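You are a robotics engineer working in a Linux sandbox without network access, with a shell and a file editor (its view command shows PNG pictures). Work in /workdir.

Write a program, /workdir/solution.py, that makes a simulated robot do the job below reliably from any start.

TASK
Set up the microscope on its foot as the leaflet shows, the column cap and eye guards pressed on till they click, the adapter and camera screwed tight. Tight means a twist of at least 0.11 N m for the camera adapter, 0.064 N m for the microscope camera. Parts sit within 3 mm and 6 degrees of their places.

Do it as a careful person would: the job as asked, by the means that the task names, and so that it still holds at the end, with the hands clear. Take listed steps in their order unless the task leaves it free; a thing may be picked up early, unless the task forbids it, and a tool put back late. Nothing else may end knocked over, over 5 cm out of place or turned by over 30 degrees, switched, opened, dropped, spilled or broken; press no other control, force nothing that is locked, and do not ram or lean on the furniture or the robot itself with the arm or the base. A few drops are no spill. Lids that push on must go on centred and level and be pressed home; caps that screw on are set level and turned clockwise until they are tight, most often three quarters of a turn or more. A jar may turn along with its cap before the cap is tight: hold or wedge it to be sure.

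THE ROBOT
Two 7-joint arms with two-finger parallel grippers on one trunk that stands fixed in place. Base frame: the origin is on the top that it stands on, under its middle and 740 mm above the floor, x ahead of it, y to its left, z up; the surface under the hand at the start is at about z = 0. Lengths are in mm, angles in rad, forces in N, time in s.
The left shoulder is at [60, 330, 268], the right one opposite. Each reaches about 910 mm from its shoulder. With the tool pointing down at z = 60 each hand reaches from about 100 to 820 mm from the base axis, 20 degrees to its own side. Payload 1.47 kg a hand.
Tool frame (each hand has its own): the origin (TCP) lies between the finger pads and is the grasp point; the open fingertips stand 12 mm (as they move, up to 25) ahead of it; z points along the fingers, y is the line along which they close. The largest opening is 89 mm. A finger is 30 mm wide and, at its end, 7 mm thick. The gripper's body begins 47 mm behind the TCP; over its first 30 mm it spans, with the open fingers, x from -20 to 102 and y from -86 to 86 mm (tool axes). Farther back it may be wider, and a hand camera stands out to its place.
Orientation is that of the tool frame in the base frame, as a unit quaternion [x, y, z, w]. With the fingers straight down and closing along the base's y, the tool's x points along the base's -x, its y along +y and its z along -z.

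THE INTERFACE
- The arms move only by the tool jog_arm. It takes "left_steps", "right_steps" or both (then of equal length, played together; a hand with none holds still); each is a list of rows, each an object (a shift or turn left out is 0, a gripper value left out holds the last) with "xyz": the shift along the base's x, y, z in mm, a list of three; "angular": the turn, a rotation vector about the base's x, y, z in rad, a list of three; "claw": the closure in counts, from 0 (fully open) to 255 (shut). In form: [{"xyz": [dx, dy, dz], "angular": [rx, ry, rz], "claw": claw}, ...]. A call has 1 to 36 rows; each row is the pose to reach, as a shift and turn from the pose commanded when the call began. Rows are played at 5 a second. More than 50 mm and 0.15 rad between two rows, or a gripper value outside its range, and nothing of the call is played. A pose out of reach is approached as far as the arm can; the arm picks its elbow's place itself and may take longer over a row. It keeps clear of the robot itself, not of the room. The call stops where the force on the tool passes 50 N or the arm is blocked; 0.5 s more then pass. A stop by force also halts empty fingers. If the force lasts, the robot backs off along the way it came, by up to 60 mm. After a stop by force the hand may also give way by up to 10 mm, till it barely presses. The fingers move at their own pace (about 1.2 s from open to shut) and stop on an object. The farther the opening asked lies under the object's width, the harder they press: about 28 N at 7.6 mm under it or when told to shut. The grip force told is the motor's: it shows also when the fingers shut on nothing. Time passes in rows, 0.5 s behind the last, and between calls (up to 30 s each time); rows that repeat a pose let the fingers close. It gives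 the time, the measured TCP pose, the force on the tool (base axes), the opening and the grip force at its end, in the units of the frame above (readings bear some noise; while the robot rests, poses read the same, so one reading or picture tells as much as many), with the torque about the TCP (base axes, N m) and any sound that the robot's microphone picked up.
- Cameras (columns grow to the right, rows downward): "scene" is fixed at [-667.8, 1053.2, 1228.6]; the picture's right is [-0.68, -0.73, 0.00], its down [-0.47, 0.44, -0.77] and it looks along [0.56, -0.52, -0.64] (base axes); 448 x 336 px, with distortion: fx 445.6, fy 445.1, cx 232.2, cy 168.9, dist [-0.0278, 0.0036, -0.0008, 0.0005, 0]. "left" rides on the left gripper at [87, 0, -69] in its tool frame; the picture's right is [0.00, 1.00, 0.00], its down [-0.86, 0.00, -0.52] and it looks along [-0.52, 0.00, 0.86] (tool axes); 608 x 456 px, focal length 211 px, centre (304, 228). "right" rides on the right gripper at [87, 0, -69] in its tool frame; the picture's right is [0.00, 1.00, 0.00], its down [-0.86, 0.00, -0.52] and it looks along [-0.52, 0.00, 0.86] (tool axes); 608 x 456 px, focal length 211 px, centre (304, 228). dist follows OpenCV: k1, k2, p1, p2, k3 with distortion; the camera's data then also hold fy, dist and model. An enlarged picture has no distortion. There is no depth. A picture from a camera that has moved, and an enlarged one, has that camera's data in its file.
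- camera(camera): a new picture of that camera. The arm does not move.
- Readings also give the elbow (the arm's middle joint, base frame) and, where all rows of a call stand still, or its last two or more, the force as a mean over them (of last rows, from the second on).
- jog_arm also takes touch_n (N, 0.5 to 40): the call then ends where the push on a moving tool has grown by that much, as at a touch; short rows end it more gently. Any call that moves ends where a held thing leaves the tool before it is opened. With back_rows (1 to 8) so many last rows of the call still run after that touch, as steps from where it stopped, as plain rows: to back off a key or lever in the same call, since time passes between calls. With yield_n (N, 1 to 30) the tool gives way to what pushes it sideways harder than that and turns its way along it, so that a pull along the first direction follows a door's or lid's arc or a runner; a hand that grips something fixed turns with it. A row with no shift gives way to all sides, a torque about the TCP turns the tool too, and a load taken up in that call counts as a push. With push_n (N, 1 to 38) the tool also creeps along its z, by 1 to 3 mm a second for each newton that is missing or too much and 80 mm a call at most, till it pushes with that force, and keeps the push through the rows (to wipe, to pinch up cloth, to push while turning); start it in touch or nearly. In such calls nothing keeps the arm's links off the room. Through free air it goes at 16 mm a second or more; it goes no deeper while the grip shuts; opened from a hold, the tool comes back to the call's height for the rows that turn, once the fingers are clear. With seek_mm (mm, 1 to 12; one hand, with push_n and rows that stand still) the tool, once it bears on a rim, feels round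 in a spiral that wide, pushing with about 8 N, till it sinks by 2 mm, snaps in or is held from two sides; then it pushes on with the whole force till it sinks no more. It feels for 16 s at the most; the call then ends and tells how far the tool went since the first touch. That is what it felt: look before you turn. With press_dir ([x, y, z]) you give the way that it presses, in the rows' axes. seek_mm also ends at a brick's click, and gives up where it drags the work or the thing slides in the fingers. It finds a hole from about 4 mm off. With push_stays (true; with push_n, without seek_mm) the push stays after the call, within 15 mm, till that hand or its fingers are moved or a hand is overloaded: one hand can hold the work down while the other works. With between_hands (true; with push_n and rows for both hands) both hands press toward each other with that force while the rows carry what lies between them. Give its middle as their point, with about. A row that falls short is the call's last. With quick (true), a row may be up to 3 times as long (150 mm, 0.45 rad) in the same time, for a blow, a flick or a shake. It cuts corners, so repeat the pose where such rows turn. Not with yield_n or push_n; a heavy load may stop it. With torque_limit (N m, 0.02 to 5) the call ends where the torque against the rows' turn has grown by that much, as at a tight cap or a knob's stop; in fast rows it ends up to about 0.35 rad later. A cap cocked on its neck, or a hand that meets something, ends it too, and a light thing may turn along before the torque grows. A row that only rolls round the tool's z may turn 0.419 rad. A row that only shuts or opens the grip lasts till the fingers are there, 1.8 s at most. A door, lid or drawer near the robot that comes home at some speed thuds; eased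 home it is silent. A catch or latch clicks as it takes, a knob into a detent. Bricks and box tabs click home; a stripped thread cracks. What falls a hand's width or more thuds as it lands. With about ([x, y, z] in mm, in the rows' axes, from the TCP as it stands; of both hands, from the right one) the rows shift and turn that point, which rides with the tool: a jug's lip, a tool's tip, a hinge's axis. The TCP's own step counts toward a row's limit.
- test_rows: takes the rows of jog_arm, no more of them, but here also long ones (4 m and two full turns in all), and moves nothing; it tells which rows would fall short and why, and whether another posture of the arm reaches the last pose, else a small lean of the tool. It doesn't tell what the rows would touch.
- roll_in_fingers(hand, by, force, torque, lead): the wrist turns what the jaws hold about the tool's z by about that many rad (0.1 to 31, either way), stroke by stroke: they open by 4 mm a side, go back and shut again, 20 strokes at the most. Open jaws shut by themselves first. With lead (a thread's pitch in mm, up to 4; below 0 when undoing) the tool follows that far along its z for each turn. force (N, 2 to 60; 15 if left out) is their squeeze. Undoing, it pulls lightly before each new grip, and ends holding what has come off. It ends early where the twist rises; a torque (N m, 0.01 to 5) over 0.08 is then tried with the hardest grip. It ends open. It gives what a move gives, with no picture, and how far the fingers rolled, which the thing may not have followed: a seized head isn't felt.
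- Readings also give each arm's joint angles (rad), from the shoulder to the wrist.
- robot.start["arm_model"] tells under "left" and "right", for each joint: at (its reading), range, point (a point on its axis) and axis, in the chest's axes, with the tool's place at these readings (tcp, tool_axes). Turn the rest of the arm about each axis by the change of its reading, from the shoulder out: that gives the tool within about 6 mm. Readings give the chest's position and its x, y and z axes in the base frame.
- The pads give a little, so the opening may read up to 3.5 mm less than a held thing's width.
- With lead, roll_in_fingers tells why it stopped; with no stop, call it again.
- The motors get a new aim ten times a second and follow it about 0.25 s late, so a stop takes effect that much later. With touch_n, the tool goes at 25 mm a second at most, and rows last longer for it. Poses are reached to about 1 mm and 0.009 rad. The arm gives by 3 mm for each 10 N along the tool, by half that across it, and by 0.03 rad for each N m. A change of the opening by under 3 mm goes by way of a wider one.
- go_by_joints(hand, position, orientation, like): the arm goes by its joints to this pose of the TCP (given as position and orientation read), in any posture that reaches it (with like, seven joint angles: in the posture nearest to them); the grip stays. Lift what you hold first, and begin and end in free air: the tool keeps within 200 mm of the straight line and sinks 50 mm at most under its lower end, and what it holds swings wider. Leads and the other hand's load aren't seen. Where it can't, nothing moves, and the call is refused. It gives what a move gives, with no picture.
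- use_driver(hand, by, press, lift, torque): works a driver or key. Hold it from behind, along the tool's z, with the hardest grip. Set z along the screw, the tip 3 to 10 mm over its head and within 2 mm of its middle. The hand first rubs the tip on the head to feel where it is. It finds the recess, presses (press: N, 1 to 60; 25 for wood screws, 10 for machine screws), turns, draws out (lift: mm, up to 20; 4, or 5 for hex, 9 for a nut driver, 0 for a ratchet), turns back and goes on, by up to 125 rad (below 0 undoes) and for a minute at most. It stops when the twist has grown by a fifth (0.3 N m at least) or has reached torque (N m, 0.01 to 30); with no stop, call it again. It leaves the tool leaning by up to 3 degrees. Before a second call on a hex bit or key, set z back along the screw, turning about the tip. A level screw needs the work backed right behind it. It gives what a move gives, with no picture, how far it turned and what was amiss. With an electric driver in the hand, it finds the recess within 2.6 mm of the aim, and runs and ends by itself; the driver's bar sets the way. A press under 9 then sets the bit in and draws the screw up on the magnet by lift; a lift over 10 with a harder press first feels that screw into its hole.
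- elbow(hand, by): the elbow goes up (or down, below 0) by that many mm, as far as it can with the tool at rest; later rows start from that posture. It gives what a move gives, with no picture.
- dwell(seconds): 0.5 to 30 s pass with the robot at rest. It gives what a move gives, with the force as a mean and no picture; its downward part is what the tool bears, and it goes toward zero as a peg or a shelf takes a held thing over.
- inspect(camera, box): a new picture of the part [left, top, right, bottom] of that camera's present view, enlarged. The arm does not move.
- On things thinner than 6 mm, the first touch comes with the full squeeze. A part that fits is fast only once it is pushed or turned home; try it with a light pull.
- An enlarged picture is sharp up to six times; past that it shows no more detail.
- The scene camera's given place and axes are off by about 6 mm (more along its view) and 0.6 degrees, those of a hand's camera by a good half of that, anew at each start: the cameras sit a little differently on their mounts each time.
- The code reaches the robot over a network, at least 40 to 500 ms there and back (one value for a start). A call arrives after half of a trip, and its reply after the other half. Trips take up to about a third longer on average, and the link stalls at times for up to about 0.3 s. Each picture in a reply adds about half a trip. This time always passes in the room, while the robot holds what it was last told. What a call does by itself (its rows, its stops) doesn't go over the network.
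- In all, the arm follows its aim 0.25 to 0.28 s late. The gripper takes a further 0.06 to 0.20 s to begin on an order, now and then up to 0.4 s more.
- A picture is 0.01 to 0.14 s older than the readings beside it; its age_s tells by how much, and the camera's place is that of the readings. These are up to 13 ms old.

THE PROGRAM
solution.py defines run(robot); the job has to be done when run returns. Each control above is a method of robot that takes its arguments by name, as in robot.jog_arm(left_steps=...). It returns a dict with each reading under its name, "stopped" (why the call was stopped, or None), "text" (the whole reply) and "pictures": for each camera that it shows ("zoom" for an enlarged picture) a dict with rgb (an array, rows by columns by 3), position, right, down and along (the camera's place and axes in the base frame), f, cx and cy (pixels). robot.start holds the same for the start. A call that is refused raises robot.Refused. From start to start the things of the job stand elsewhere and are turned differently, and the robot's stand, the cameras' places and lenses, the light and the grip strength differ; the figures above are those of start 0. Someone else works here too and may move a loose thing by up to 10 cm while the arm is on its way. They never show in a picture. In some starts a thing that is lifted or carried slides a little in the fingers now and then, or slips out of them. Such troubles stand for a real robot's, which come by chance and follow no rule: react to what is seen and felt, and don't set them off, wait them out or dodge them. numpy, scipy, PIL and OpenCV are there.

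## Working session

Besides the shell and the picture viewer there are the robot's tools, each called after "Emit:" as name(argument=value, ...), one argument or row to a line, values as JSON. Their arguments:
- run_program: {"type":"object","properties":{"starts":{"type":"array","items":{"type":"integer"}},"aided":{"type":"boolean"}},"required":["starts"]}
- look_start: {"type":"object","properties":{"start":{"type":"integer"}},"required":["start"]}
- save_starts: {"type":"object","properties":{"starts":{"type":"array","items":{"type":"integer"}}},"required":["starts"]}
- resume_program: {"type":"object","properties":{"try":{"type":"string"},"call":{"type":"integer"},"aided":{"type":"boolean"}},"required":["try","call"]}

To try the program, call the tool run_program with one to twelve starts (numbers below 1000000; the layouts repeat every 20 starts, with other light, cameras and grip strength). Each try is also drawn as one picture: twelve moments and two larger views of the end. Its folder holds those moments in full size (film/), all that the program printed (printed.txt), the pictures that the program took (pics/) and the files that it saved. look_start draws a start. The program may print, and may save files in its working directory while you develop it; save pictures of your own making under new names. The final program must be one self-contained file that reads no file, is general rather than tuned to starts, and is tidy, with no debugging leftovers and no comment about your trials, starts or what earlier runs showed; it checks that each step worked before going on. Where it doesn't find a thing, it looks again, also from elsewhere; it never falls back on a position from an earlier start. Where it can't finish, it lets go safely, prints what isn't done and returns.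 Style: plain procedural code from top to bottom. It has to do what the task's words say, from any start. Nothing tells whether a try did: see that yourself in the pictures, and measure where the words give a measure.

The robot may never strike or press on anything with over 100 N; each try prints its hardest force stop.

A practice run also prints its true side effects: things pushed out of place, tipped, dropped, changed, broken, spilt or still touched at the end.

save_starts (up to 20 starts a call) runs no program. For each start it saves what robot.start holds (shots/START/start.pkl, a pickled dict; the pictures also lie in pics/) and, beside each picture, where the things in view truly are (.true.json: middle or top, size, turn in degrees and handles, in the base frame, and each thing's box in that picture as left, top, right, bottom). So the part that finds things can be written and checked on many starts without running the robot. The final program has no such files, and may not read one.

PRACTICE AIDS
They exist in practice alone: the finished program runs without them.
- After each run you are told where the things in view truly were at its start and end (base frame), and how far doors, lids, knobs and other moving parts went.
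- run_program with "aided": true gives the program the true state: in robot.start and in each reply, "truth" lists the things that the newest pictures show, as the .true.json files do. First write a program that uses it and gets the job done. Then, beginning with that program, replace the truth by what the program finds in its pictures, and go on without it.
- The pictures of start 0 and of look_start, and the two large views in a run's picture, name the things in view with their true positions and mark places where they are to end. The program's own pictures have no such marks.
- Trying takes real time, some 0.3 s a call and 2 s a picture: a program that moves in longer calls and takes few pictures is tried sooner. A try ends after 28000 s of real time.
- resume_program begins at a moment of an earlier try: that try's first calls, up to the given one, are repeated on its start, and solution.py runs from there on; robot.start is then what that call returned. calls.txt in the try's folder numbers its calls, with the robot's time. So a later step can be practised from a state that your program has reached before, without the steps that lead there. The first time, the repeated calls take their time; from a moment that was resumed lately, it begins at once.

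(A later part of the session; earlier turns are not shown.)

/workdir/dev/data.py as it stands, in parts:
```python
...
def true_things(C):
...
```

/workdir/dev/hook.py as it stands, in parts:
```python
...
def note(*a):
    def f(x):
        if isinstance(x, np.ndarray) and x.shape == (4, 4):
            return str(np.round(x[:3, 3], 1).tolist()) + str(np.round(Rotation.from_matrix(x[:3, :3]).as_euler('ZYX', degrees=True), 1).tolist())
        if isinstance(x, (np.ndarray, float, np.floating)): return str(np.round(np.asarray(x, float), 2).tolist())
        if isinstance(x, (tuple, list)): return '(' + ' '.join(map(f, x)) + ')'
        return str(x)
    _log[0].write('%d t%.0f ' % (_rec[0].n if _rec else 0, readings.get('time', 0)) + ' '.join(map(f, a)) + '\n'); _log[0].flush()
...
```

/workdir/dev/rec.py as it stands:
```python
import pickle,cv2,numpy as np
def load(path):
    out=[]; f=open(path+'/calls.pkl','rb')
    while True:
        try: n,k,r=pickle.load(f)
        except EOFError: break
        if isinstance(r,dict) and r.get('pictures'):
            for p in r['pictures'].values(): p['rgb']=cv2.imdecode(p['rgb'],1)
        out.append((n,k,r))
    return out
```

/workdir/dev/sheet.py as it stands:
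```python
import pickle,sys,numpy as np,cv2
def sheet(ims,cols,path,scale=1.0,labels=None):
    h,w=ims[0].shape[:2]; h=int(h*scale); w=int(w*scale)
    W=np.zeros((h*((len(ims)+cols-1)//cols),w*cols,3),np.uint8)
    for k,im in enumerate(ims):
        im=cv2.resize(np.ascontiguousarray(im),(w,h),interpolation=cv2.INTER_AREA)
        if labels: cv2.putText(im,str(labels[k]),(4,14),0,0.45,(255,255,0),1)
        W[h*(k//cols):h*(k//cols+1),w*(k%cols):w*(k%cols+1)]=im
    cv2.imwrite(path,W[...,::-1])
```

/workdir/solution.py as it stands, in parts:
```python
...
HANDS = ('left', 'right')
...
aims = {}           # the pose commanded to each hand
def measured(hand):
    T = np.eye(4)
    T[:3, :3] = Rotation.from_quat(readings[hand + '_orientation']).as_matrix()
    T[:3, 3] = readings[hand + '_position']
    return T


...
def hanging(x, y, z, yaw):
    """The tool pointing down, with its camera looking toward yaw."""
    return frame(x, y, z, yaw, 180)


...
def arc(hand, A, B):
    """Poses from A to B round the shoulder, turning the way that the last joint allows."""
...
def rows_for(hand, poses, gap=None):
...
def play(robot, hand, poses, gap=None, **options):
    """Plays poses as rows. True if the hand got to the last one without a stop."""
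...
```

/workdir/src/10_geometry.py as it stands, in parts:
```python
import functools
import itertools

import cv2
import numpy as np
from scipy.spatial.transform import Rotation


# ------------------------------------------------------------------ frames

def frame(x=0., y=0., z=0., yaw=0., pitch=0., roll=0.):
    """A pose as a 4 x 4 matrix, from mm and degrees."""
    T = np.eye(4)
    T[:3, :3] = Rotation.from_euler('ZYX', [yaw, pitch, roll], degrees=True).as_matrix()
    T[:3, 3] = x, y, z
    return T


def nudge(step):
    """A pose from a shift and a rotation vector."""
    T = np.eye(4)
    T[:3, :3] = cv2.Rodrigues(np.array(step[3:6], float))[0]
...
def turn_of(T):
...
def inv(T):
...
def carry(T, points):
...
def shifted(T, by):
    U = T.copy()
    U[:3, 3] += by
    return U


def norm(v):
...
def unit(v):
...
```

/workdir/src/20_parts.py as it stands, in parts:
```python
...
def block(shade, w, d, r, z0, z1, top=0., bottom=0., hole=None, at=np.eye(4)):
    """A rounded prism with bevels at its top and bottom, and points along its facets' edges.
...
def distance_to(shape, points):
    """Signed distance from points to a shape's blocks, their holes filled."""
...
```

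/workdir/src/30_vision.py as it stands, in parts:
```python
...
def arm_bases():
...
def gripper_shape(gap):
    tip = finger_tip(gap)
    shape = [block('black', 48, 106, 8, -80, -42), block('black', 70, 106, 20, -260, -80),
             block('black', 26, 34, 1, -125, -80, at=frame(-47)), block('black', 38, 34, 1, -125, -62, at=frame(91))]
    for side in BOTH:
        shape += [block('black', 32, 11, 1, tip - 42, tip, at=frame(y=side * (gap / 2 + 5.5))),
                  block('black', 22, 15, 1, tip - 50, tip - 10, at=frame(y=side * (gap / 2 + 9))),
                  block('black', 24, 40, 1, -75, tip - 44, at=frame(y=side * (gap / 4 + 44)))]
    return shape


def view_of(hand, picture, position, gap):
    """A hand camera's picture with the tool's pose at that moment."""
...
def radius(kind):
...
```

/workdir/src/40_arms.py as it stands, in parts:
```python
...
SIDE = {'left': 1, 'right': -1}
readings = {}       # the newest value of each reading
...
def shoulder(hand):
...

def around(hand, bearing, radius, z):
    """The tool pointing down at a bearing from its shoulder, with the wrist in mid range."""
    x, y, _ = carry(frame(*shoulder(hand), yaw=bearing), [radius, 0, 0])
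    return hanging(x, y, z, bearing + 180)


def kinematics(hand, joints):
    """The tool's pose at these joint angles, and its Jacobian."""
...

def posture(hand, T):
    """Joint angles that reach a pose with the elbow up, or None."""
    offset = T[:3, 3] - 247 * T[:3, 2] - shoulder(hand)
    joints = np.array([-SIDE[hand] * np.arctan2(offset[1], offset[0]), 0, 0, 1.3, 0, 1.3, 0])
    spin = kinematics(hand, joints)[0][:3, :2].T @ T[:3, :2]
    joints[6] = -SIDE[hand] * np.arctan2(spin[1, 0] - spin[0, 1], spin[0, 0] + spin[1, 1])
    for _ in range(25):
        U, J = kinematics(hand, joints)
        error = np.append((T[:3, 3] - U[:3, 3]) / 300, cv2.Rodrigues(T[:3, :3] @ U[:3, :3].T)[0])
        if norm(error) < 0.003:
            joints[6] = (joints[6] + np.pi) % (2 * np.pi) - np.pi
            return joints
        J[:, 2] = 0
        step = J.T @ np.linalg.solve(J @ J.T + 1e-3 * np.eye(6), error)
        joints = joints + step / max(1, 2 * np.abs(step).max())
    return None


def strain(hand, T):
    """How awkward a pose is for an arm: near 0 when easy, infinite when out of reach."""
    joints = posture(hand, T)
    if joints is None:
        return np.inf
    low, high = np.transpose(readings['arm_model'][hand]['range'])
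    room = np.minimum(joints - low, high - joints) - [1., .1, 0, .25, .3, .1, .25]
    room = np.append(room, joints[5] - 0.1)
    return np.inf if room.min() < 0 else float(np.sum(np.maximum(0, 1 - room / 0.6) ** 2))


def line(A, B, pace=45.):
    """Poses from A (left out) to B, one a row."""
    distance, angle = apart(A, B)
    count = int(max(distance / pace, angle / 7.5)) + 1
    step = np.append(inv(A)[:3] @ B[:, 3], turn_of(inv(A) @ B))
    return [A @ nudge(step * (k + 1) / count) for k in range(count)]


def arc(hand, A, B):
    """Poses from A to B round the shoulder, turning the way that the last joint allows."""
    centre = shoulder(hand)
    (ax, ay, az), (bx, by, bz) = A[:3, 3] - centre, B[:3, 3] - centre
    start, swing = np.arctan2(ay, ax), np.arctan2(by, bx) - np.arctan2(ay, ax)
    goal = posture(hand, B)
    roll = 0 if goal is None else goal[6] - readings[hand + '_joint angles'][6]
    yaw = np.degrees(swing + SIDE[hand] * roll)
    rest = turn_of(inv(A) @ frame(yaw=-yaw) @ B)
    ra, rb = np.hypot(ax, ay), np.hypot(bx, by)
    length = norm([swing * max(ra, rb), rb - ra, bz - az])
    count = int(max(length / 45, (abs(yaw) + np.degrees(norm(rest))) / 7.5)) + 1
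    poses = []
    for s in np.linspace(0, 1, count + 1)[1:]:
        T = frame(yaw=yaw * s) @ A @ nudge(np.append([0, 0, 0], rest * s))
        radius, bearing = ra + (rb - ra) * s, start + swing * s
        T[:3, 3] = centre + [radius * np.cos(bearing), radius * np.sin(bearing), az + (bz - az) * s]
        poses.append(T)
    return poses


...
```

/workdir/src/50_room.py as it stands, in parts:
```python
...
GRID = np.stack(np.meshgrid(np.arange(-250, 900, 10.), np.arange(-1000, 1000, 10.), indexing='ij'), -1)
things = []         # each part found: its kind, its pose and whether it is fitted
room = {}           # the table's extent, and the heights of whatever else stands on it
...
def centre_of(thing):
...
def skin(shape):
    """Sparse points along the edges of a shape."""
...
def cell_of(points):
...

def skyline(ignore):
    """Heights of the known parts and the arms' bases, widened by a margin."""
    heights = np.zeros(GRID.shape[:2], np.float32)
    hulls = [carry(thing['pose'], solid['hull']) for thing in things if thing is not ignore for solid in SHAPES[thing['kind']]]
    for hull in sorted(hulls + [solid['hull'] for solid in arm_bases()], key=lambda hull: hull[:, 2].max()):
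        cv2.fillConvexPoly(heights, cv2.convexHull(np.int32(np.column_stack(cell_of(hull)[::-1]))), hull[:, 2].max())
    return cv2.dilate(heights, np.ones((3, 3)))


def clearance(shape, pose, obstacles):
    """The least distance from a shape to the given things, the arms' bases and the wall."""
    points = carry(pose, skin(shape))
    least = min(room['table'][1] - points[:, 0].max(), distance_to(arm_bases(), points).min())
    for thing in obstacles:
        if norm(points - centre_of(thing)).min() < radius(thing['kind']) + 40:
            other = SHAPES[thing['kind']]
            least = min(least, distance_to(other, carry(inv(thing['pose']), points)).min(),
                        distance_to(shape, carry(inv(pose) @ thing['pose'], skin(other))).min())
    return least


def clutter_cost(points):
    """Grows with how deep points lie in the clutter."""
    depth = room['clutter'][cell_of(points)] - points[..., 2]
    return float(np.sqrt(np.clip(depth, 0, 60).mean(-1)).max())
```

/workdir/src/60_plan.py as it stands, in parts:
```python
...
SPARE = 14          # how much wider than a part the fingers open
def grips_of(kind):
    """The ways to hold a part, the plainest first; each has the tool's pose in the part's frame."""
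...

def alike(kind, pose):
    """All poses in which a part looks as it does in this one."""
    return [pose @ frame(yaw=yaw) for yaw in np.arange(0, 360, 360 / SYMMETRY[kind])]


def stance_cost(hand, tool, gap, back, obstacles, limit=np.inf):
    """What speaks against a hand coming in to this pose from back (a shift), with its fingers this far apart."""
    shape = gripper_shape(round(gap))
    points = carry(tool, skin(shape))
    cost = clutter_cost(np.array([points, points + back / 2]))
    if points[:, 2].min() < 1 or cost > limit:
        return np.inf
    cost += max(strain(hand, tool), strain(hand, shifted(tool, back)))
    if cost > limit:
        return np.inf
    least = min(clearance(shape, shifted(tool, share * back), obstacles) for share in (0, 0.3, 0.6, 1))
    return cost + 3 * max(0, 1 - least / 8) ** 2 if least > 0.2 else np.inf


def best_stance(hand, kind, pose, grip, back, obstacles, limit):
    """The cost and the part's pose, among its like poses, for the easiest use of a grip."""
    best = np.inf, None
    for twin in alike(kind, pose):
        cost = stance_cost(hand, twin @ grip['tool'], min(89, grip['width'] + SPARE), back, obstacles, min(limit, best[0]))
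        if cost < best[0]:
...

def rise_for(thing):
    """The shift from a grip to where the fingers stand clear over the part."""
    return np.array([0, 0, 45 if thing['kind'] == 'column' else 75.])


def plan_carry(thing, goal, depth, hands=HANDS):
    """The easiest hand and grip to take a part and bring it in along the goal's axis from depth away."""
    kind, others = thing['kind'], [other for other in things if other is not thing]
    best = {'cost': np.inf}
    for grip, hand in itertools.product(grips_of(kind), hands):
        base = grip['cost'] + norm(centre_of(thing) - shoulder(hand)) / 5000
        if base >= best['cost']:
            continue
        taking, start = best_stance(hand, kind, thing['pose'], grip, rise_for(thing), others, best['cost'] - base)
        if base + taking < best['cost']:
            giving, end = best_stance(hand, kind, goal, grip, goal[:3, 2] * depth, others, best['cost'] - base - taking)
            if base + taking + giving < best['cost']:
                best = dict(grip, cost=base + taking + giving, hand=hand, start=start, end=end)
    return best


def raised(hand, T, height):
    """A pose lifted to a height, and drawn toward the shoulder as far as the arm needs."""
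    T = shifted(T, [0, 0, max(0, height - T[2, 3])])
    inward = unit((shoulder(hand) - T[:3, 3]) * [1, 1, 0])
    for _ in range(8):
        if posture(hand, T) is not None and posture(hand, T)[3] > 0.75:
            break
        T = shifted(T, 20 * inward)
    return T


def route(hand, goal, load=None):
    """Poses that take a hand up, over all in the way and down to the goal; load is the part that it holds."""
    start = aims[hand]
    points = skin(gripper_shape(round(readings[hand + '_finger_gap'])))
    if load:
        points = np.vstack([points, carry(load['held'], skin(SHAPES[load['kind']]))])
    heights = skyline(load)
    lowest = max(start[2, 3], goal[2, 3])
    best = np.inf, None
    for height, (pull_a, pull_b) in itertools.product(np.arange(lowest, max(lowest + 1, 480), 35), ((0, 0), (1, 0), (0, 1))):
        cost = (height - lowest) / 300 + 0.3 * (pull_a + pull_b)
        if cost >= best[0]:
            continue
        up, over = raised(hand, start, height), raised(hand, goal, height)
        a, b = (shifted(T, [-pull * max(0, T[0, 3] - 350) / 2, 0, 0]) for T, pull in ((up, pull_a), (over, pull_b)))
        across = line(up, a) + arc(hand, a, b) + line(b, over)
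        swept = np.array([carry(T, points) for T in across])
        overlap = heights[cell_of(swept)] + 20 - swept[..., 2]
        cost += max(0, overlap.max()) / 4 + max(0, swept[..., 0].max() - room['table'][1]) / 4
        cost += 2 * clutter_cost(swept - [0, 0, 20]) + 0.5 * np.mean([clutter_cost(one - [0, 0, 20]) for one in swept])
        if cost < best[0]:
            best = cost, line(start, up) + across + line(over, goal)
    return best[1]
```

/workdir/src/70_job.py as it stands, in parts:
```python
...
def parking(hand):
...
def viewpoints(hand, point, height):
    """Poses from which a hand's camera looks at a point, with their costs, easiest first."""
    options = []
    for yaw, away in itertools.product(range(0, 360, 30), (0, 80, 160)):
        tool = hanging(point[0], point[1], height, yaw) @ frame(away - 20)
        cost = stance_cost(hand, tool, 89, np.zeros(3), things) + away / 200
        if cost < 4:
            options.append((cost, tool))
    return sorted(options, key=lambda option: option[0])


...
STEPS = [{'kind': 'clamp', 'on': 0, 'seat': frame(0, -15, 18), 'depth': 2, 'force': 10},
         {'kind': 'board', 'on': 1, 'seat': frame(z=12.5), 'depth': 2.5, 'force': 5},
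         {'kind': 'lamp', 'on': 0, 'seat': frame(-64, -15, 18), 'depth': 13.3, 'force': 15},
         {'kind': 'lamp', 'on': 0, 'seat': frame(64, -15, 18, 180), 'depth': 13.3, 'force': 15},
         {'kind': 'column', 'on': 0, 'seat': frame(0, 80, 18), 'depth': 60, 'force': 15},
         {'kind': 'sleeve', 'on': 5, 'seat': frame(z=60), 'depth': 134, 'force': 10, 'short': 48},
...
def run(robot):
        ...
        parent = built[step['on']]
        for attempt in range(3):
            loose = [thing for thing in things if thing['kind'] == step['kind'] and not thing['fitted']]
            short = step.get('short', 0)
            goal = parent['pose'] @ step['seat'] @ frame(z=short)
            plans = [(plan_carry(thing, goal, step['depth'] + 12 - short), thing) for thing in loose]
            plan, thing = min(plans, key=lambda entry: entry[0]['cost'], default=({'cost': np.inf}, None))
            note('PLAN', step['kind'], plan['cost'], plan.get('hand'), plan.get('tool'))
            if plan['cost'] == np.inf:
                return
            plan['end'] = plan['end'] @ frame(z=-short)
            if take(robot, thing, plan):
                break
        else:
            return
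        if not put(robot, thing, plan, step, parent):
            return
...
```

```bash
cd /workdir && python -c "
import pickle,numpy as np
s=pickle.load(open('shots/0/start.pkl','rb'))
print(s['arm_model'])
L=pickle.load(open('dev/layouts.pkl','rb')); print(type(L),len(L)); x=L[0]; print(type(x), str(x)[:400])
for i in range(20):
    s=pickle.load(open('shots/%d/start.pkl'%i,'rb')); print(i,s['chest position'],np.round(s['arm_model']['left']['point'][0],0),end='; ')
"; cat > dev/k1.py <<'E'
from data import *
readings.update(pickle.load(open('shots/0/start.pkl','rb')))
for h in HANDS:
  for q in ([0,0,0,0,0,0,0],[0,0,0,np.pi/2,0,np.pi/2,0],[0.3,0.2,0,1.2,0.4,1,0.5]):
    T,J=kinematics(h,np.array(q,float)); print(h,q,np.round(T,3).tolist()); print(np.round(J[3:].T,2).tolist())
E
python dev/k1.py
```

```text
{'left': {'at': [-0.88715, -0.80425, 0.43825, 2.25531, 0.31137, 1.63764, 2.59007], 'range': [[-3.05433, 3.05433], [-2.02458, 2.05949], [-3.05433, 3.05433], [-0.05236, 3.15905], [-3.05433, 3.05433], [-1.65806, 3.10669], [-3.05433, 3.05433]], 'point': [[60.0, 330.0, 0.0], [60.0, 330.0, 0.0], [-73.3, 166.4, 203.3], [-35.2, 177.9, 237.5], [264.1, 334.1, 334.0], [264.1, 334.1, 334.0], [328.9, 373.9, 237.0]], 'axis': [[0.0, 0.0, -1.0], [-0.7753, 0.6316, 0.0], [0.455, 0.5585, -0.6936], [-0.5162, 0.8001, 0.3057], [-0.8499, -0.5227, -0.0668], [-0.5239, 0.8518, -0.0001], [0.0, 0.0001, 1.0]], 'slides': [False, False, False, False, False, False, False], 'tcp': [328.9, 373.9, 87.2], 'tool_axes': [[-1.0, 0.0, 0.0], [0.0, 1.0, -0.0001], [0.0, -0.0001, -1.0]]}, 'right': {'at': [0.73007, 0.318, 0.08447, 1.49627, -0.02723, 1.32854, -2.32478], 'range': [[-3.05433, 3.05433], [-2.02458, 2.05949], [-3.05433, 3.05433], [-0.05236, 3.15905], [-3.05433, 3.05433], [-1.65806, 3.10669], [-3.05433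, 3.05433]], 'point': [[60.0, -330.0, 0.0], [60.0, -330.0, 0.0], [128.3, -268.9, 278.3], [162.3, -232.5, 262.0], [404.2, 22.0, 255.0], [404.2, 22.0, 255.0], [456.2, 77.4, 158.0]], 'axis': [[0.0, 0.0, 1.0], [-0.6669, 0.7451, 0.0], [0.233, 0.2085, 0.9499], [-0.7242, 0.6891, 0.0264], [0.6646, 0.7076, -0.2399], [-0.7289, 0.6846, 0.0], [0.0, 0.0, -1.0]], 'slides': [False, False, False, False, False, False, False], 'tcp': [456.3, 77.4, 8.2], 'tool_axes': [[-1.0, 0.0, 0.0], [0.0, 1.0, 0.0], [0.0, 0.0, -1.0]]}}
<class 'dict'> 20
<class 'list'> [{'name': 'microscope foot', 'centre': [370.0, 150.0, 39.0], 'size': [164.0, 220.0, 78.0], 'yaw': -90.0, 'tilt': 0, 'foot_top_z': [0.0, 78.0], 'box': [128, 111, 240, 235]}, {'name': 'board clamp', 'centre': [391.0, 311.0, 8.0], 'size': [80.0, 54.0, 15.0], 'yaw': -48.0, 'tilt': 0, 'foot_top_z': [0.0, 15.0], 'box': [250, 160, 296, 205]}, {'name': 'practice board', 'centre': [272.0, 405.0, 14.0], 'si
0 [0.1, -0.0, 267.9] [ 60. 330.   0.]; 1 [-0.2, -0.1, 267.9] [ 60. 330.   0.]; 2 [-0.0, 0.1, 268.0] [ 60. 330.   0.]; 3 [0.1, 0.1, 268.1] [ 60. 330.   0.]; 4 [-0.1, 0.1, 268.0] [ 60. 330.   0.]; 5 [0.1, 0.0, 268.1] [ 60. 330.   0.]; 6 [-0.0, -0.1, 268.1] [ 60. 330.   0.]; 7 [0.1, -0.1, 268.1] [ 60. 330.   0.]; 8 [-0.1, 0.0, 268.0] [ 60. 330.   0.]; 9 [-0.1, -0.1, 268.0] [ 60. 330.   0.]; 10 [-0.1, -0.1, 268.0] [ 60. 330.   0.]; 11 [0.0, -0.1, 267.9] [ 60. 330.   0.]; 12 [-0.1, 0.1, 268.0] [ 60. 330.   0.]; 13 [-0.0, 0.1, 268.2] [ 60. 330.   0.]; 14 [0.0, 0.1, 268.1] [ 60. 330.   0.]; 15 [-0.1, 0.1, 268.0] [ 60. 330.   0.]; 16 [-0.1, 0.0, 267.9] [ 60. 330.   0.]; 17 [0.0, 0.0, 267.8] [ 60. 330.   0.]; 18 [-0.0, 0.0, 267.9] [ 60. 330.   0.]; 19 [0.0, 0.1, 268.0] [ 60. 330.   0.]; left [0, 0, 0, 0, 0, 0, 0] [[-1.0, -0.0, -0.0, -41.03], [0.0, -1.0, -0.0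, 329.899], [-0.0, -0.0, 1.0, 1150.131], [0.0, 0.0, 0.0, 1.0]]
[[0.0, 0.0, -1.0], [-0.0, 1.0, 0.0], [0.0, -0.0, -1.0], [-0.0, 1.0, 0.0], [0.0, 0.0, -1.0], [0.0, 1.0, 0.0], [0.0, 0.0, -1.0]]
left [0, 0, 0, 1.5707963267948966, 0, 1.5707963267948966, 0] [[1.0, 0.0, 0.0, 531.155], [0.0, -1.0, -0.0, 329.949], [0.0, 0.0, -1.0, 391.657], [0.0, 0.0, 0.0, 1.0]]
[[0.0, 0.0, -1.0], [-0.0, 1.0, 0.0], [0.0, -0.0, -1.0], [-0.0, 1.0, 0.0], [-1.0, -0.0, -0.0], [-0.0, 1.0, -0.0], [-0.0, 0.0, 1.0]]
left [0.3, 0.2, 0, 1.2, 0.4, 1, 0.5] [[0.84, 0.077, 0.538, 666.224], [0.396, -0.764, -0.509, 74.557], [0.372, 0.641, -0.672, 561.639], [0.0, 0.0, 0.0, 1.0]]
[[0.0, 0.0, -1.0], [0.3, 0.96, 0.0], [-0.19, 0.06, -0.98], [0.3, 0.96, 0.0], [-0.94, 0.29, -0.17], [0.34, 0.86, -0.38], [-0.54, 0.51, 0.67]]
right [0, 0, 0, 0, 0, 0, 0] [[-1.0, -0.0, -0.0, -40.842], [0.0, -1.0, -0.0, -329.993], [-0.0, -0.0, 1.0, 1150.259], [0.0, 0.0, 0.0, 1.0]]
[[0.0, 0.0, 1.0], [-0.0, 1.0, 0.0], [-0.0, -0.0, 1.0], [0.0, 1.0, 0.0], [-0.0, -0.0, 1.0], [0.0, 1.0, 0.0], [-0.0, -0.0, 1.0]]
right [0, 0, 0, 1.5707963267948966, 0, 1.5707963267948966, 0] [[1.0, -0.0, 0.0, 530.976], [-0.0, -1.0, 0.0, -329.987], [0.0, -0.0, -1.0, 391.616], [0.0, 0.0, 0.0, 1.0]]
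[[0.0, 0.0, 1.0], [-0.0, 1.0, 0.0], [-0.0, -0.0, 1.0], [0.0, 1.0, 0.0], [1.0, -0.0, 0.0], [0.0, 1.0, 0.0], [0.0, 0.0, -1.0]]
right [0.3, 0.2, 0, 1.2, 0.4, 1, 0.5] [[0.84, -0.076, 0.538, 666.119], [-0.396, -0.764, 0.509, -74.575], [0.372, -0.64, -0.672, 561.535], [0.0, 0.0, 0.0, 1.0]]
[[0.0, 0.0, 1.0], [-0.3, 0.96, 0.0], [0.19, 0.06, 0.98], [-0.3, 0.96, 0.0], [0.94, 0.29, 0.17], [-0.34, 0.86, 0.38], [0.54, 0.51, -0.67]]
```

```bash
cd /workdir && python - <<'E'
import re
s=open('src/40_arms.py').read()
a=s.index('def around(hand'); b=s.index('def line(A, B')
new='''def posture(hand, T):
    """Joint angles that reach a pose, or each of a stack of poses, with the elbow up; not a number if out of reach."""
    x, z = T[..., :3, 0], T[..., :3, 2]
    flange = T[..., :3, 3] - 247 * z - shoulder(hand)
    upper, lower, up = 293 + 52.5j, 342.5 - 77.5j, np.array([0, 0, 1.])
    forearm = unit(flange * [1, 1, 0])
    for _ in range(6):
        offset = unit(forearm - z * (forearm * z).sum(-1)[..., None])
        wrist = flange - 76 * offset
        outward = unit(wrist * [1, 1, 0])
        target = wrist[..., 2] + 1j * norm(wrist[..., :2])
        cosine = (abs(target) ** 2 - abs(upper) ** 2 - abs(lower) ** 2) / (2 * abs(upper * lower))
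        elbow = np.arccos(np.clip(cosine, -1, 1)) + np.angle(upper / lower)
        lean = np.angle(target / (upper + lower * np.exp(1j * elbow)))
        forearm = outward * np.sin(lean + elbow)[..., None] + up * np.cos(lean + elbow)[..., None]
    hinge, level = np.cross(offset, z), np.cross(up, outward)

    def angle(a, b, axis):
        return SIDE[hand] * np.arctan2((np.cross(a, b) * axis).sum(-1), (a * b).sum(-1))

    joints = [angle([1, 0, 0], outward, -up), lean, 0 * lean, elbow, angle(level, hinge, -forearm),
              np.arccos((forearm * z).sum(-1)), angle(offset, x, -z)]
    return np.where(abs(cosine)[..., None] < 1, np.stack(joints, -1), np.nan)


def strain(hand, T):
    """How awkward a pose is for an arm: near 0 when easy, infinite when out of reach."""
    joints = posture(hand, T)
    slack = np.minimum(joints - [-2, -1.9, -3, 0.6, -2.7, 0.1, -2.8], [2, 1.95, 3, 2.9, 2.7, 3, 2.8] - joints)
    return np.where((slack > 0).all(-1), (np.maximum(0, 1 - slack / 0.6) ** 2).sum(-1), np.inf)


'''
old=s[a:b]
open('dev/oldik.py','w').write(old.replace('def posture','def posture0').replace('def strain','def strain0'))
s=s[:a]+new+s[b:]
s=s.replace("""    roll = 0 if goal is None else goal[6] - readings[hand + '_joint angles'][6]""","""    roll = np.nan_to_num(goal[6] - readings[hand + '_joint angles'][6])""")
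open('src/40_arms.py','w').write(s)
E
cat > dev/k1.py <<'E'
from data import *
exec(open('dev/oldik.py').read())
readings.update(pickle.load(open('shots/0/start.pkl','rb')))
r=np.random.default_rng(0)
for h in HANDS:
  for i in range(8):
    q=np.array([r.uniform(-1,1),r.uniform(-.8,.8),0,r.uniform(1,2.5),r.uniform(-1,1),r.uniform(.3,2),r.uniform(-2.8,2.8)])
    T,J=kinematics(h,q); print(h,np.round(q,2),np.round(posture(h,T)-q,3),strain(h,T))
E
python dev/k1.py
```

```text
left [ 0.27 -0.37  0.    1.06 -0.97  1.68  2.31] [ 0.003  0.    -0.    -0.    -0.003  0.002 -0.004] 0.08557157906349622
left [ 0.21  0.37  0.    1.82  0.87  1.69 -2.78] [-0.     0.     0.    -0.001 -0.     0.001  0.   ] 0.9489375477969869
left [ 0.71 -0.75  0.    2.09 -0.65  1.77  0.23] [ 0.001  0.    -0.    -0.001 -0.     0.001 -0.   ] 0.0
left [-0.4  -0.12  0.    1.04 -0.75  1.44  0.82] [ 0.001  0.    -0.    -0.001 -0.     0.001 -0.001] 0.0695676966889853
left [ 0.23 -0.19  0.    2.5   0.96  1.47  0.84] [-0.001  0.    -0.    -0.001 -0.     0.001  0.   ] 0.1056648462920782
left [ 0.38 -0.18  0.    1.2   0.44  1.19 -1.06] [-0.    -0.    -0.    -0.001 -0.     0.001  0.001] 0.0
left [-0.03  0.62  0.    2.4  -0.28  1.27 -1.  ] [ 0.     0.     0.    -0.001  0.     0.001 -0.   ] 0.027954184915060142
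left [ 0.19 -0.26  0.    1.59  0.78  0.69  0.69] [-0.001 -0.    -0.     0.    -0.002  0.001  0.004] 0.00048299067268137234
right [-0.83  0.53  0.    2.18 -0.52  1.79 -2.47] [ 0.     0.     0.    -0.001  0.     0.    -0.   ] 0.20568418343708916
right [-0.33 -0.56  0.    1.68  0.59  0.69 -2.51] [-0.013 -0.001 -0.     0.005 -0.019  0.004  0.032] 0.2129310660284814
right [-0.19 -0.48  0.    1.14  0.16  0.81  0.96] [-0.352  0.017 -0.    -0.014  0.081  0.078  0.292] 0.01675731199223492
right [-0.6   0.71  0.    1.55 -0.79  1.37  2.39] [ 0.  0.  0. -0.  0.  0.  0.] 0.1025455257299882
right [-0.12  0.73  0.    1.75 -0.15  1.35  2.77] [ 0.     0.     0.    -0.001  0.     0.001  0.   ] 0.9106090633289242
right [ 0.9  -0.06  0.    2.14 -0.01  1.2   1.6 ] [ 0. -0. -0. -0.  0.  0.  0.] 0.0
right [-0.17  0.38  0.    2.07  0.86  0.5   1.28] [ 0.    -0.001  0.    -0.     0.002  0.    -0.002] 0.11596114050504315
right [0.85 0.75 0.   1.02 0.73 1.97 2.56] [-0.     0.001  0.    -0.002  0.     0.001  0.001] 0.4519121091546494
```

```bash
cd /workdir && python - <<'E'
s=open('src/10_geometry.py').read()
s=s.replace("    U[:3, 3] += by","    U[..., :3, 3] += by")
open('src/10_geometry.py','w').write(s)

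s=open('src/30_vision.py').read()
old=s[s.index("                  block('black', 24, 40, 1, -75"):s.index("    return shape\n\n\ndef view_of")]
s=s.replace(old,"""                  block('black', 24, 26, 1, 0, 52, at=frame(0, side * (gap / 2 + 4), tip - 44, roll=-side * 141))]
""")
open('src/30_vision.py','w').write(s)

s=open('src/40_arms.py').read()
s=s.replace('''    """Joint angles that reach a pose, or each of a stack of poses, with the elbow up; not a number if out of reach."""''',
'''    """For a pose or a stack of poses: the joint angles with the elbow up (not a number if out of reach),
    and points along the underside of the forearm."""''')
s=s.replace("""    return np.where(abs(cosine)[..., None] < 1, np.stack(joints, -1), np.nan)
""","""    underside = [wrist - back * forearm + aside * level - [0, 0, 55 - abs(aside) / 2]
                 for back in range(-30, 240, 30) for aside in (-50, -25, 0, 25, 50)]
    return np.where(abs(cosine)[..., None] < 1, np.stack(joints, -1), np.nan), np.stack(underside, -2)
""")
s=s.replace("    joints = posture(hand, T)\n    slack","    joints = posture(hand, T)[0]\n    slack")
s=s.replace("""    goal = posture(hand, B)
    roll = np.nan_to_num(goal[6] - ""","""    roll = np.nan_to_num(posture(hand, B)[0][6] - """)
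open('src/40_arms.py','w').write(s)

s=open('src/50_room.py').read()
a=s.index('def clearance('); b=s.index('def clutter_cost')
s=s[:a]+'''def clearance(shape, pose, way, obstacles):
    """The least distance from a shape to the given things, the arms' bases and the wall, while it shifts by way."""
    shifts = np.linspace(0, 1, 4)[:, None, None] * way
    points = (carry(pose, skin(shape)) + shifts).reshape(-1, 3)
    least = min(room['table'][1] - points[:, 0].max(), distance_to(arm_bases(), points).min())
    for thing in obstacles:
        near = points[norm(points - centre_of(thing)) < radius(thing['kind']) + 25]
        if len(near):
            other = SHAPES[thing['kind']]
            least = min(least, distance_to(other, carry(inv(thing['pose']), near)).min(),
                        distance_to(shape, carry(inv(pose), carry(thing['pose'], skin(other)) - shifts)).min())
    return least


'''+s[b:]
open('src/50_room.py','w').write(s)

s=open('src/60_plan.py').read()
a=s.index('def alike('); b=s.index('def rise_for')
s=s[:a]+'''def alike(kind, pose):
    """All poses in which a part looks as it does in this one."""
    return pose @ np.array([frame(yaw=yaw) for yaw in np.arange(0, 360, 360 / SYMMETRY[kind])])


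def best_stance(hand, tools, gap, back, obstacles, limit=np.inf):
    """Of a stack of poses that a hand comes in to from back (a shift): the least cost, and which pose has it."""
    shape, heights, best = gripper_shape(round(gap)), skyline(obstacles), (limit, None)
    costs = np.maximum(strain(hand, tools), strain(hand, shifted(tools, back)))
    for k in np.argsort(costs):
        if costs[k] >= best[0]:
            break
        points, forearm = carry(tools[k], skin(shape)), posture(hand, tools[k])[1]
        cost = costs[k] + clutter_cost(np.array([points, points + back / 2])) + clutter_cost(forearm)
        cost += max(0, (heights[cell_of(forearm)] - forearm[:, 2]).max() + 10) / 5
        if cost < best[0] and points[:, 2].min() > 1:
            least = clearance(shape, tools[k], back, obstacles)
            cost += 3 * max(0, 1 - least / 8) ** 2
            if cost < best[0] and least > 0.2:
                best = cost, k
    return best


'''+s[b:]
a=s.index('def plan_carry('); b=s.index('def route')
s=s[:a]+'''def plan_carry(thing, goal, depth, hands=HANDS):
    """The easiest hand and grip to take a part and bring it in along the goal's axis from depth away."""
    kind, others = thing['kind'], [other for other in things if other is not thing]
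    starts, ends, best = alike(kind, thing['pose']), alike(kind, goal), {'cost': 12}
    for grip, hand in itertools.product(grips_of(kind), hands):
        gap, base = min(89, grip['width'] + SPARE), grip['cost'] + norm(centre_of(thing) - shoulder(hand)) / 5000
        giving, end = best_stance(hand, ends @ grip['tool'], gap, goal[:3, 2] * depth, others, best['cost'] - base)
        if end is not None:
            taking, start = best_stance(hand, starts @ grip['tool'], gap, rise_for(thing), others, best['cost'] - base - giving)
            if start is not None:
                best = dict(grip, cost=base + taking + giving, hand=hand, start=starts[start], end=ends[end])
    return best


def raised(hand, T, height):
    """A pose lifted to a height, and drawn toward the shoulder as far as the arm needs."""
    T = shifted(T, [0, 0, max(0, height - T[2, 3])])
    inward = unit((shoulder(hand) - T[:3, 3]) * [1, 1, 0])
    for _ in range(8):
        if posture(hand, T)[0][3] > 0.75:
            break
        T = shifted(T, 20 * inward)
    return T


'''+s[b:]
s=s.replace("    heights = skyline(load)\n","    heights = skyline([thing for thing in things if thing is not load])\n")
s=s.replace("""        swept = np.array([carry(T, points) for T in across])
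""","""        swept = np.hstack([[carry(T, points) for T in across], posture(hand, np.array(across))[1]])
""")
open('src/60_plan.py','w').write(s)
s=open('src/50_room.py').read()
s=s.replace("def skyline(ignore):","def skyline(obstacles):").replace('"""Heights of the known parts and','"""Heights of the given things and').replace("for thing in things if thing is not ignore for solid","for thing in obstacles for solid")
open('src/50_room.py','w').write(s)
s=open('src/70_job.py').read()
s=s.replace("""        cost = stance_cost(hand, tool, 89, np.zeros(3), things) + away / 200
        if cost < 4:""","""        cost = best_stance(hand, tool[None], 89, np.zeros(3), things)[0] + away / 200
        if cost < 4:""")
s=s.replace("if plan['cost'] == np.inf:","if 'hand' not in plan:")
open('src/70_job.py','w').write(s)
E
cat > dev/s6.py <<'E'
from data import *
import time
L=pickle.load(open('dev/layouts.pkl','rb'))
readings.update(pickle.load(open('shots/0/start.pkl','rb')))
for n in range(int(sys.argv[1]),int(sys.argv[2])):
    tr=true_things([(0,0,{'truth':L[n]})]); things[:]=[dict(kind=k,pose=T,fitted=k=='foot') for k,T in tr]
    bx=[T[0,3] for k,T in tr if k=='board'][0]
    room['table']=np.array([-100,bx+471,-900,900]); room['clutter']=np.zeros(GRID.shape[:2])
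    built=[[t for t in things if t['kind']=='foot'][0]]; t=time.time(); o=[]
    for step in STEPS:
        parent=built[step['on']]
        loose=[thing for thing in things if thing['kind']==step['kind'] and not thing['fitted']]
        short=step.get('short',0); goal=parent['pose']@step['seat']@frame(z=short)
        if not loose:
            thing=dict(kind=step['kind']); things.append(thing); o.append(step['kind'][:3]+'?')
        else:
            plan,thing=min([(plan_carry(thing,goal,step['depth']+12-short),thing) for thing in loose],key=lambda e:e[0]['cost'])
            o.append(step['kind'][:3]+('%.1f%s%.0f'%(plan['cost'],plan['hand'][0],np.degrees(np.arccos(-plan['tool'][2,2]))) if 'hand' in plan else 'XXX'))
        thing['pose']=parent['pose']@step['seat']; thing['fitted']=True; built.append(thing)
    print(n,np.round(built[0]['pose'][:2,3]),'%.0f'%np.degrees(turn_of(built[0]['pose'])[2]),' '.join(o),'%.0fs'%(time.time()-t),flush=True)
E
(python dev/s6.py 0 10 > /tmp/a.txt 2>&1 & python dev/s6.py 10 20 > /tmp/b.txt 2>&1; wait; cat /tmp/a.txt /tmp/b.txt)
```

```text
0 [370. 150.] -90 claXXX boaXXX lamXXX lamXXX col0.3l0 sleXXX braXXX capXXX zoo8.2l30 heaXXX eyeXXX eyeXXX guaXXX guaXXX adaXXX cam? 14s
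1 [367.  47.] -97 claXXX boaXXX lamXXX lamXXX col0.1l0 sleXXX braXXX capXXX zoo8.0r15 heaXXX eye11.0l15 eyeXXX guaXXX guaXXX adaXXX cam? 13s
Traceback (most recent call last):
  File "/workdir/dev/s6.py", line 7, in <module>
    bx=[T[0,3] for k,T in tr if k=='board'][0]
       ~~~~~~~~~~~~~~~~~~~~~~~~~~~~~~~~~~~~^^^
IndexError: list index out of range
10 [293.  67.] -88 claXXX boaXXX lamXXX lamXXX col0.1l0 sleXXX braXXX capXXX zoo6.6r15 heaXXX eye12.0l15 eyeXXX guaXXX gua? ada? camXXX 12s
11 [ 263. -260.] 94 claXXX boaXXX lamXXX lamXXX col2.7r15 sleXXX braXXX capXXX zoo7.8r30 heaXXX eyeXXX eyeXXX guaXXX guaXXX adaXXX cam? 9s
12 [388. -45.] 17 claXXX boaXXX lamXXX lamXXX col1.6r15 sleXXX braXXX capXXX zoo6.3r15 heaXXX eyeXXX eyeXXX guaXXX guaXXX adaXXX cam? 12s
Traceback (most recent call last):
  File "/workdir/dev/s6.py", line 7, in <module>
    bx=[T[0,3] for k,T in tr if k=='board'][0]
       ~~~~~~~~~~~~~~~~~~~~~~~~~~~~~~~~~~~~^^^
IndexError: list index out of range
```

```bash
cd /workdir && sed -i "s/underside = \[wrist - back/underside = [shoulder(hand) + wrist - back/" src/40_arms.py && sed -i "s/bx=\[T\[0,3\] for k,T in tr if k=='board'\]\[0\]/bx=([T[0,3] for k,T in tr if k=='board']+[272])[0]/" dev/s6.py && (python dev/s6.py 0 10 > /tmp/a.txt 2>&1 & python dev/s6.py 10 20 > /tmp/b.txt 2>&1; wait; cat /tmp/a.txt /tmp/b.txt)
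```

```text
0 [370. 150.] -90 cla1.7l0 boaXXX lam0.3r0 lam0.7l0 col0.3l0 sle1.0l0 bra0.8l0 cap0.2l0 zoo0.1r0 hea0.2r0 eye0.3r0 eye0.4r0 gua0.3r0 gua1.7l0 ada0.1l0 cam? 8s
1 [367.  47.] -97 cla0.4r0 boa2.1r0 lam0.7l0 lamXXX col0.1l0 sle0.8l0 bra1.0l0 cap0.3l0 zoo0.8r0 hea0.1l0 eye0.4l0 eye0.7l0 gua0.3l0 gua0.5r0 ada1.7l15 cam? 9s
2 [ 177. -130.] 15 cla0.4l0 boa? lam0.5l0 lam0.8l0 col0.5l0 sle1.2r0 bra0.1l0 cap0.1l0 zoo0.1l0 hea1.2r0 eye1.3r0 eye5.1r45 gua0.7r0 guaXXX ada1.5r0 cam0.1l0 6s
3 [297. 194.] -88 claXXX boaXXX lamXXX lam1.8l0 col0.3l0 sle0.8r0 bra1.3l0 cap1.3l0 zoo0.6r0 hea0.2r0 eye0.2r0 eye2.2l15 gua0.2r0 gua0.9r0 ada0.3l0 cam? 8s
4 [ 367. -138.] -93 cla0.9r0 boa2.6r0 lam0.4l0 lam1.1r0 col0.1l0 sle0.8l0 bra0.1l0 cap0.2l0 zoo0.1l0 hea0.7r0 eye1.1r0 eye3.5l30 gua0.6l0 gua0.7r0 ada0.1l0 cam? 7s
5 [ 402. -344.] -92 cla1.9l15 boa3.7r0 lam0.5l0 lam1.2r0 col0.2r0 sle2.0r15 bra0.6r0 cap0.1r0 zoo0.4r0 hea0.3r0 eye2.3r15 eye2.9r15 gua2.0l15 gua2.4r15 ada2.2r15 cam? 7s
6 [349. -97.] -89 cla0.8r0 boa2.5r0 lam0.5l0 lam1.1l0 col0.2r0 sle0.8l0 bra0.4r0 cap0.1r0 zoo1.1r0 hea0.2l0 eye0.1l0 eye0.3l0 gua0.1l0 gua2.3r15 ada0.2l0 cam? 8s
7 [373. -38.] -90 cla0.5r0 boa2.2r0 lam0.5l0 lam2.4r15 col0.1l0 sle0.8l0 bra0.2l0 cap0.2r0 zoo0.4l0 hea0.2r0 eye0.1l0 eye? gua0.7r0 gua1.7l15 ada1.6l15 cam0.9r0 11s
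8 [ 380. -237.] -79 cla0.4l0 boa2.7l0 lam0.3l0 lam1.9l15 col0.1r0 sle0.8r0 bra0.4r0 cap0.1r0 zoo2.6r15 heaXXX eye2.3r15 eye2.6r15 gua0.3l0 gua2.2r15 ada0.6l0 cam? 8s
9 [392.  20.] -89 cla2.2r15 boa2.2r0 lam0.3r0 lam0.4r0 col0.1l0 sle0.8l0 bra0.2r0 cap0.2l0 zoo0.1l0 hea0.1l0 eye0.4r0 eye1.7l15 gua0.1l0 gua0.8l0 ada0.1l0 cam? 6s
10 [293.  67.] -88 cla1.1l0 boa2.2r0 lam1.3l0 lam0.8l0 col0.1l0 sle0.8l0 bra1.4r0 cap1.2l0 zoo0.3l0 hea0.4l0 eye0.3l0 eye0.5r0 gua0.3l0 gua? ada? cam0.7l0 6s
11 [ 263. -260.] 94 cla0.4l0 boaXXX lam0.4l0 lam0.4l0 col0.4l0 sle1.7l15 bra1.8l15 cap0.1l0 zoo2.7l15 hea1.5r0 eye0.1r0 eye0.5r0 gua0.2r0 gua0.2r0 ada0.6r0 cam? 7s
12 [388. -45.] 17 cla0.8r0 boaXXX lam0.5l0 lam0.7l0 col0.1r0 sle1.7r15 bra0.7l0 cap0.1r0 zoo0.1l0 hea1.0r0 eye0.2r0 eye2.4r15 gua0.9r0 gua2.5r15 ada1.7l15 cam? 7s
13 [359. 103.] -87 cla2.7l15 boa? lam1.2l0 lam? col0.3r0 sleXXX bra0.2r0 cap0.1l0 zoo0.6l0 hea0.1l0 eye0.4l0 eye0.8l0 gua0.2r0 gua0.8l0 ada0.3l0 cam0.8r0 6s
14 [ 375. -137.] -92 cla0.4l0 boa2.6r0 lam0.5r0 lam0.7l0 col0.1r0 sle0.8r0 bra0.1l0 cap0.1r0 zoo1.0r0 hea0.2r0 eye1.2l0 eye3.4l30 gua0.1l0 gua0.6r0 ada0.1l0 cam? 7s
15 [ 370. -250.] -90 cla1.3r0 boa2.4l0 lam0.5l0 lam1.5r0 col0.5r0 sle0.8r0 bra0.6r0 cap0.1r0 zoo1.6l15 hea0.7r0 eye2.3r15 eye2.1r15 gua2.2r15 guaXXX ada2.2r15 cam? 8s
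16 [ 290. -292.] 97 cla3.5l15 boaXXX lam2.6l15 lam1.3l0 col0.2l0 sle1.8l15 bra0.3l0 cap0.2l0 zoo2.5r15 hea1.3r0 eye0.1r0 eye4.4l30 guaXXX guaXXX ada0.5r0 cam? 7s
17 [367.  87.] -89 cla0.4r0 boa2.1r0 lam1.0l0 lam1.3l0 col0.1l0 sle0.9r0 bra0.1l0 cap? zoo0.2l0 hea0.2l0 eye0.2r0 eye0.7l0 gua0.3l0 gua0.6l0 ada1.7l15 cam0.2r0 8s
18 [375.   9.] -91 cla0.4r0 boa2.1r0 lam0.7l0 lam0.5l0 col0.4l0 sle0.8r0 bra0.1l0 cap0.3l0 zoo0.1l0 hea0.1l0 eye0.2l0 eye0.2r0 gua1.0r0 gua2.5r15 ada0.1l0 cam? 8s
19 [425.   6.] -170 cla0.5l0 boa2.1r0 lam0.3r0 lam0.6r0 col0.1r0 sle0.8l0 braXXX cap1.1l0 zoo? hea0.2r0 eye0.3l0 eye0.4l0 gua0.3l0 gua0.3l0 ada0.1l0 cam0.4r0 8s
```

```bash
cd /workdir && cat > dev/t_reach.py <<'E'

def run(robot):
    readings.update(robot.start)
    for hand in HANDS:
        aims[hand] = measured(hand)
    hand='left'
    play(robot,'right',arc('right',aims['right'],parking('right')))
    play(robot,hand,arc(hand,aims[hand],hanging(400,330,250,180)))
    for bearing in (0,-90,100):
      for j7 in (0,90,-90,150):
        def P(r,z): 
            x,y,_=carry(frame(*shoulder(hand),yaw=bearing),[r,0,0]); return hanging(x,y,z,bearing+180+j7)
        poses=[aims[hand]]+arc(hand,aims[hand],P(330,250))[2::3][:8]+[P(330,250),P(330,35)]+[P(r,35) for r in range(300,90,-10)]
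        r=robot.test_rows(left_steps=rows_for(hand,poses))
        note(bearing,j7,len(poses),r['text'][:420])
    for r in (260,220,200,180,160):
        ok=play(robot,hand,line(aims[hand],hanging(60+r,330,150,180)))
        note(r,ok,measured(hand),np.array(readings['left_joint angles']),posture(hand,measured(hand))[0],readings['text'].split('chest axes')[-1].split('\n', 1)[-1][:200])
E
cat src/*.py dev/t_reach.py dev/hook.py > solution.py
```

```text
(no output)
```

Emit:
run_program(
  starts=[4],
)

```text
start 4: the program ran to its end; ended at 27 s after 21 calls; force stops 0; side effects: none; picture: runs/012_start4/film.png
truly, at the start (base frame, mm): microscope foot middle [367.0, -138.0, 39.0], turned -93.0 degrees; board clamp middle [355.0, 217.0, 8.0], turned -86.0 degrees; practice board middle [272.0, 105.0, 14.0], turned -90.0 degrees; spot lamp middle [134.0, 187.0, 34.0], turned 82.0 degrees; spot lamp middle [462.0, 198.0, 34.0], turned -85.0 degrees; microscope column middle [424.0, 9.0, 97.0], turned 30.0 degrees; spacer sleeve middle [589.0, 115.0, 18.0], turned 0.0 degrees; focus bracket middle [573.0, -28.0, 32.0], turned -172.0 degrees; zoom body middle [154.0, -148.0, 48.0], turned 100.0 degrees; prism head middle [370.0, -397.0, 35.0], turned -109.0 degrees; microscope eyepiece middle [142.0, -452.0, 25.0], turned -25.0 degrees; microscope eyepiece middle [433.0, -492.0, 25.0], turned -2.0 degrees; column cap middle [541.0, 266.0, 7.0], turned 64.0 degrees; eye guard middle [470.0, -280.0, 7.0], turned -135.0 degrees; eye guard middle [214.0, -361.0, 7.0], turned 158.0 degrees; camera adapter middle [174.0, -267.0, 18.0], turned -116.0 degrees
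truly, at the end (base frame, mm): microscope foot middle [367.0, -138.0, 39.0], turned -93.0 degrees; board clamp middle [355.0, 217.0, 8.0], turned -86.0 degrees; practice board middle [272.0, 105.0, 14.0], turned -90.0 degrees; spot lamp middle [134.0, 187.0, 34.0], turned 82.0 degrees; spot lamp middle [462.0, 198.0, 34.0], turned -85.0 degrees; microscope column middle [424.0, 9.0, 97.0], turned 30.0 degrees; spacer sleeve middle [589.0, 115.0, 18.0], turned 0.0 degrees; focus bracket middle [573.0, -28.0, 32.0], turned -172.0 degrees; zoom body middle [154.0, -148.0, 48.0], turned 100.0 degrees; prism head middle [370.0, -397.0, 35.0], turned -109.0 degrees; microscope eyepiece middle [142.0, -452.0, 25.0], turned -25.0 degrees; microscope eyepiece middle [433.0, -492.0, 25.0], turned -2.0 degrees; column cap middle [541.0, 266.0, 7.0], turned 64.0 degrees; eye guard middle [470.0, -280.0, 7.0], turned -135.0 degrees; eye guard middle [214.0, -361.0, 7.0], turned 158.0 degrees; camera adapter middle [174.0, -267.0, 18.0], turned -116.0 degrees
```

```bash
cd /workdir && cut -c1-520 runs/012_start4/log.txt
```

```text
5 t16 0 0 24 left hand would fall short: row 18, 19, 20, 21, 22, 23, 24 (row 18: joint 2, 4 at its end (1 is at the shoulder); short by 10.0 mm and 0.017 rad; no clear posture reaches the last pose from here; it does with the tool turned by [-0.367, 0.367, 0.0] rad about the base axes)
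6 t16 0 90 28 left hand would fall short: row 20, 21, 22, 23, 24, 25, 26, 27, 28 (row 20: the arm would meet the robot's body; short by 10.0 mm and 0.0 rad; no clear posture reaches the last pose from here)
7 t16 0 -90 28 left hand would fall short: row 21, 22, 23, 24, 25, 26, 27, 28 (row 21: joint 4 at its end (1 is at the shoulder); short by 10.0 mm and 0.0 rad; no clear posture reaches the last pose from here)
8 t16 0 150 30 left hand would fall short: row 20, 21, 22, 23, 24, 25, 26, 27, 28, 29, 30 (row 20: the arm would meet the robot's body; short by 9.0 mm and 0.0 rad; no clear posture reaches the last pose from here)
9 t16 -90 0 28 left hand would fall short: row 7, 8, 9, 10, 11, 12, 13, 14, 15, 16, 17, 18, 19, 20, 21, 22, 23, 24, 25, 26, 27, 28 (row 7: the arm would meet the robot's body; short by 172.0 mm and 0.0 rad; no clear posture reaches the last pose from here; it does with the tool turned by [0.367, 0.367, 0.0] rad about the base axes)
10 t16 -90 90 28 left hand would fall short: row 7, 8, 9, 10, 11, 12, 13, 14, 15, 16, 17, 18, 19, 20, 21, 22, 23, 24, 25, 26, 27, 28 (row 7: the arm would meet the robot's body; short by 46.0 mm and 0.0 rad; no clear posture reaches the last pose from here)
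11 t16 -90 -90 32 left hand would fall short: row 10, 11, 12, 13, 14, 15, 16, 17, 18, 19, 20, 21, 22, 23, 24, 25, 26, 27, 28, 29, 30, 31, 32 (row 10: the arm would meet the robot's body; short by 6.0 mm and 0.035 rad; no clear posture reaches the last pose from here)
12 t16 -90 150 28 left hand would fall short: row 7, 8, 9, 10, 11, 12, 13, 19, 20, 21, 22, 23, 24, 25, 26, 27, 28 (row 7: the arm would meet the robot's body; short by 105.0 mm and 0.0 rad; no clear posture reaches the last pose from here)
13 t16 100 0 28 left hand would fall short: row 21, 22, 23, 24, 25, 26, 27, 28 (row 21: joint 4 at its end (1 is at the shoulder); short by 11.0 mm and 0.0 rad; no clear posture reaches the last pose from here; it does with the tool turned by [-0.262, -0.052, 0.0] rad about the base axes)
14 t16 100 90 32 left hand would fall short: row 10, 11, 12, 13, 14, 15, 16, 17, 18, 19, 20, 21, 22, 23, 24, 25, 26, 27, 28, 29, 30, 31, 32 (row 10: joint 2, 7 at its end (1 is at the shoulder); short by 3.0 mm and 0.279 rad; no clear posture reaches the last pose from here)
15 t16 100 -90 28 left hand would fall short: row 20, 21, 22, 23, 24, 25, 26, 27, 28 (row 20: the arm would meet the robot's body; short by 10.0 mm and 0.0 rad; no clear posture reaches the last pose from here)
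16 t16 100 150 32 left hand would fall short: row 25, 26, 27, 28, 29, 30, 31, 32 (row 25: joint 4 at its end (1 is at the shoulder); short by 4.0 mm and 0.0 rad; no clear posture reaches the last pose from here; it does with the tool turned by [-0.471, -0.227, 0.0] rad about the base axes)
17 t22 260 True [318.5, 330.6, 149.5][-0.2, -0.2, 179.9] [0.01, -0.68, -0.01, 2.86, -0.01, 0.96, 0.0] [-0.0, -0.68, -0.0, 2.86, 0.0, 0.96, -0.01] : [[1.0, 0.0, 0.0], [0.0, 1.0, 0.0], [0.0, 0.0, 1.0]]
18 t23 220 True [278.8, 329.3, 148.7][-0.2, -0.2, -180.0] [0.01, -0.9, -0.01, 2.97, -0.0, 1.06, 0.0] [0.0, -0.89, -0.0, 2.97, -0.0, 1.06, -0.0] : [[1.0, -0.0001, 0.0], [0.0001, 1.0, 0.0], [0.0, 0.0, 1.0]]
19 t24 200 True [260.0, 327.9, 149.5][-0.2, -0.2, -180.0] [0.01, -1.01, -0.0, 3.01, -0.0, 1.14, 0.01] [0.01, -1.01, -0.0, 3.01, -0.0, 1.14, 0.01] : [[1.0, 0.0, 0.0], [0.0, 1.0, 0.0], [0.0, 0.0, 1.0]]
20 t25 180 True [241.2, 328.6, 149.9][-0.2, -0.2, 179.9] [0.01, -1.14, -0.0, 3.05, -0.0, 1.23, 0.01] [0.01, -1.14, -0.0, 3.05, 0.0, 1.23, 0.0] : [[1.0, 0.0, 0.0], [0.0, 1.0, 0.0], [0.0, 0.0, 1.0]]
21 t26 160 True [219.8, 328.9, 149.4][-0.2, -0.2, 179.9] [0.01, -1.3, -0.0, 3.1, -0.0, 1.34, 0.01] [0.0, -1.3, -0.0, 3.1, 0.0, 1.34, 0.0] : [[1.0, 0.0, 0.0], [0.0, 1.0, 0.0], [0.0, 0.0, 1.0]]
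21 t26 END real 45 cpu 0
```

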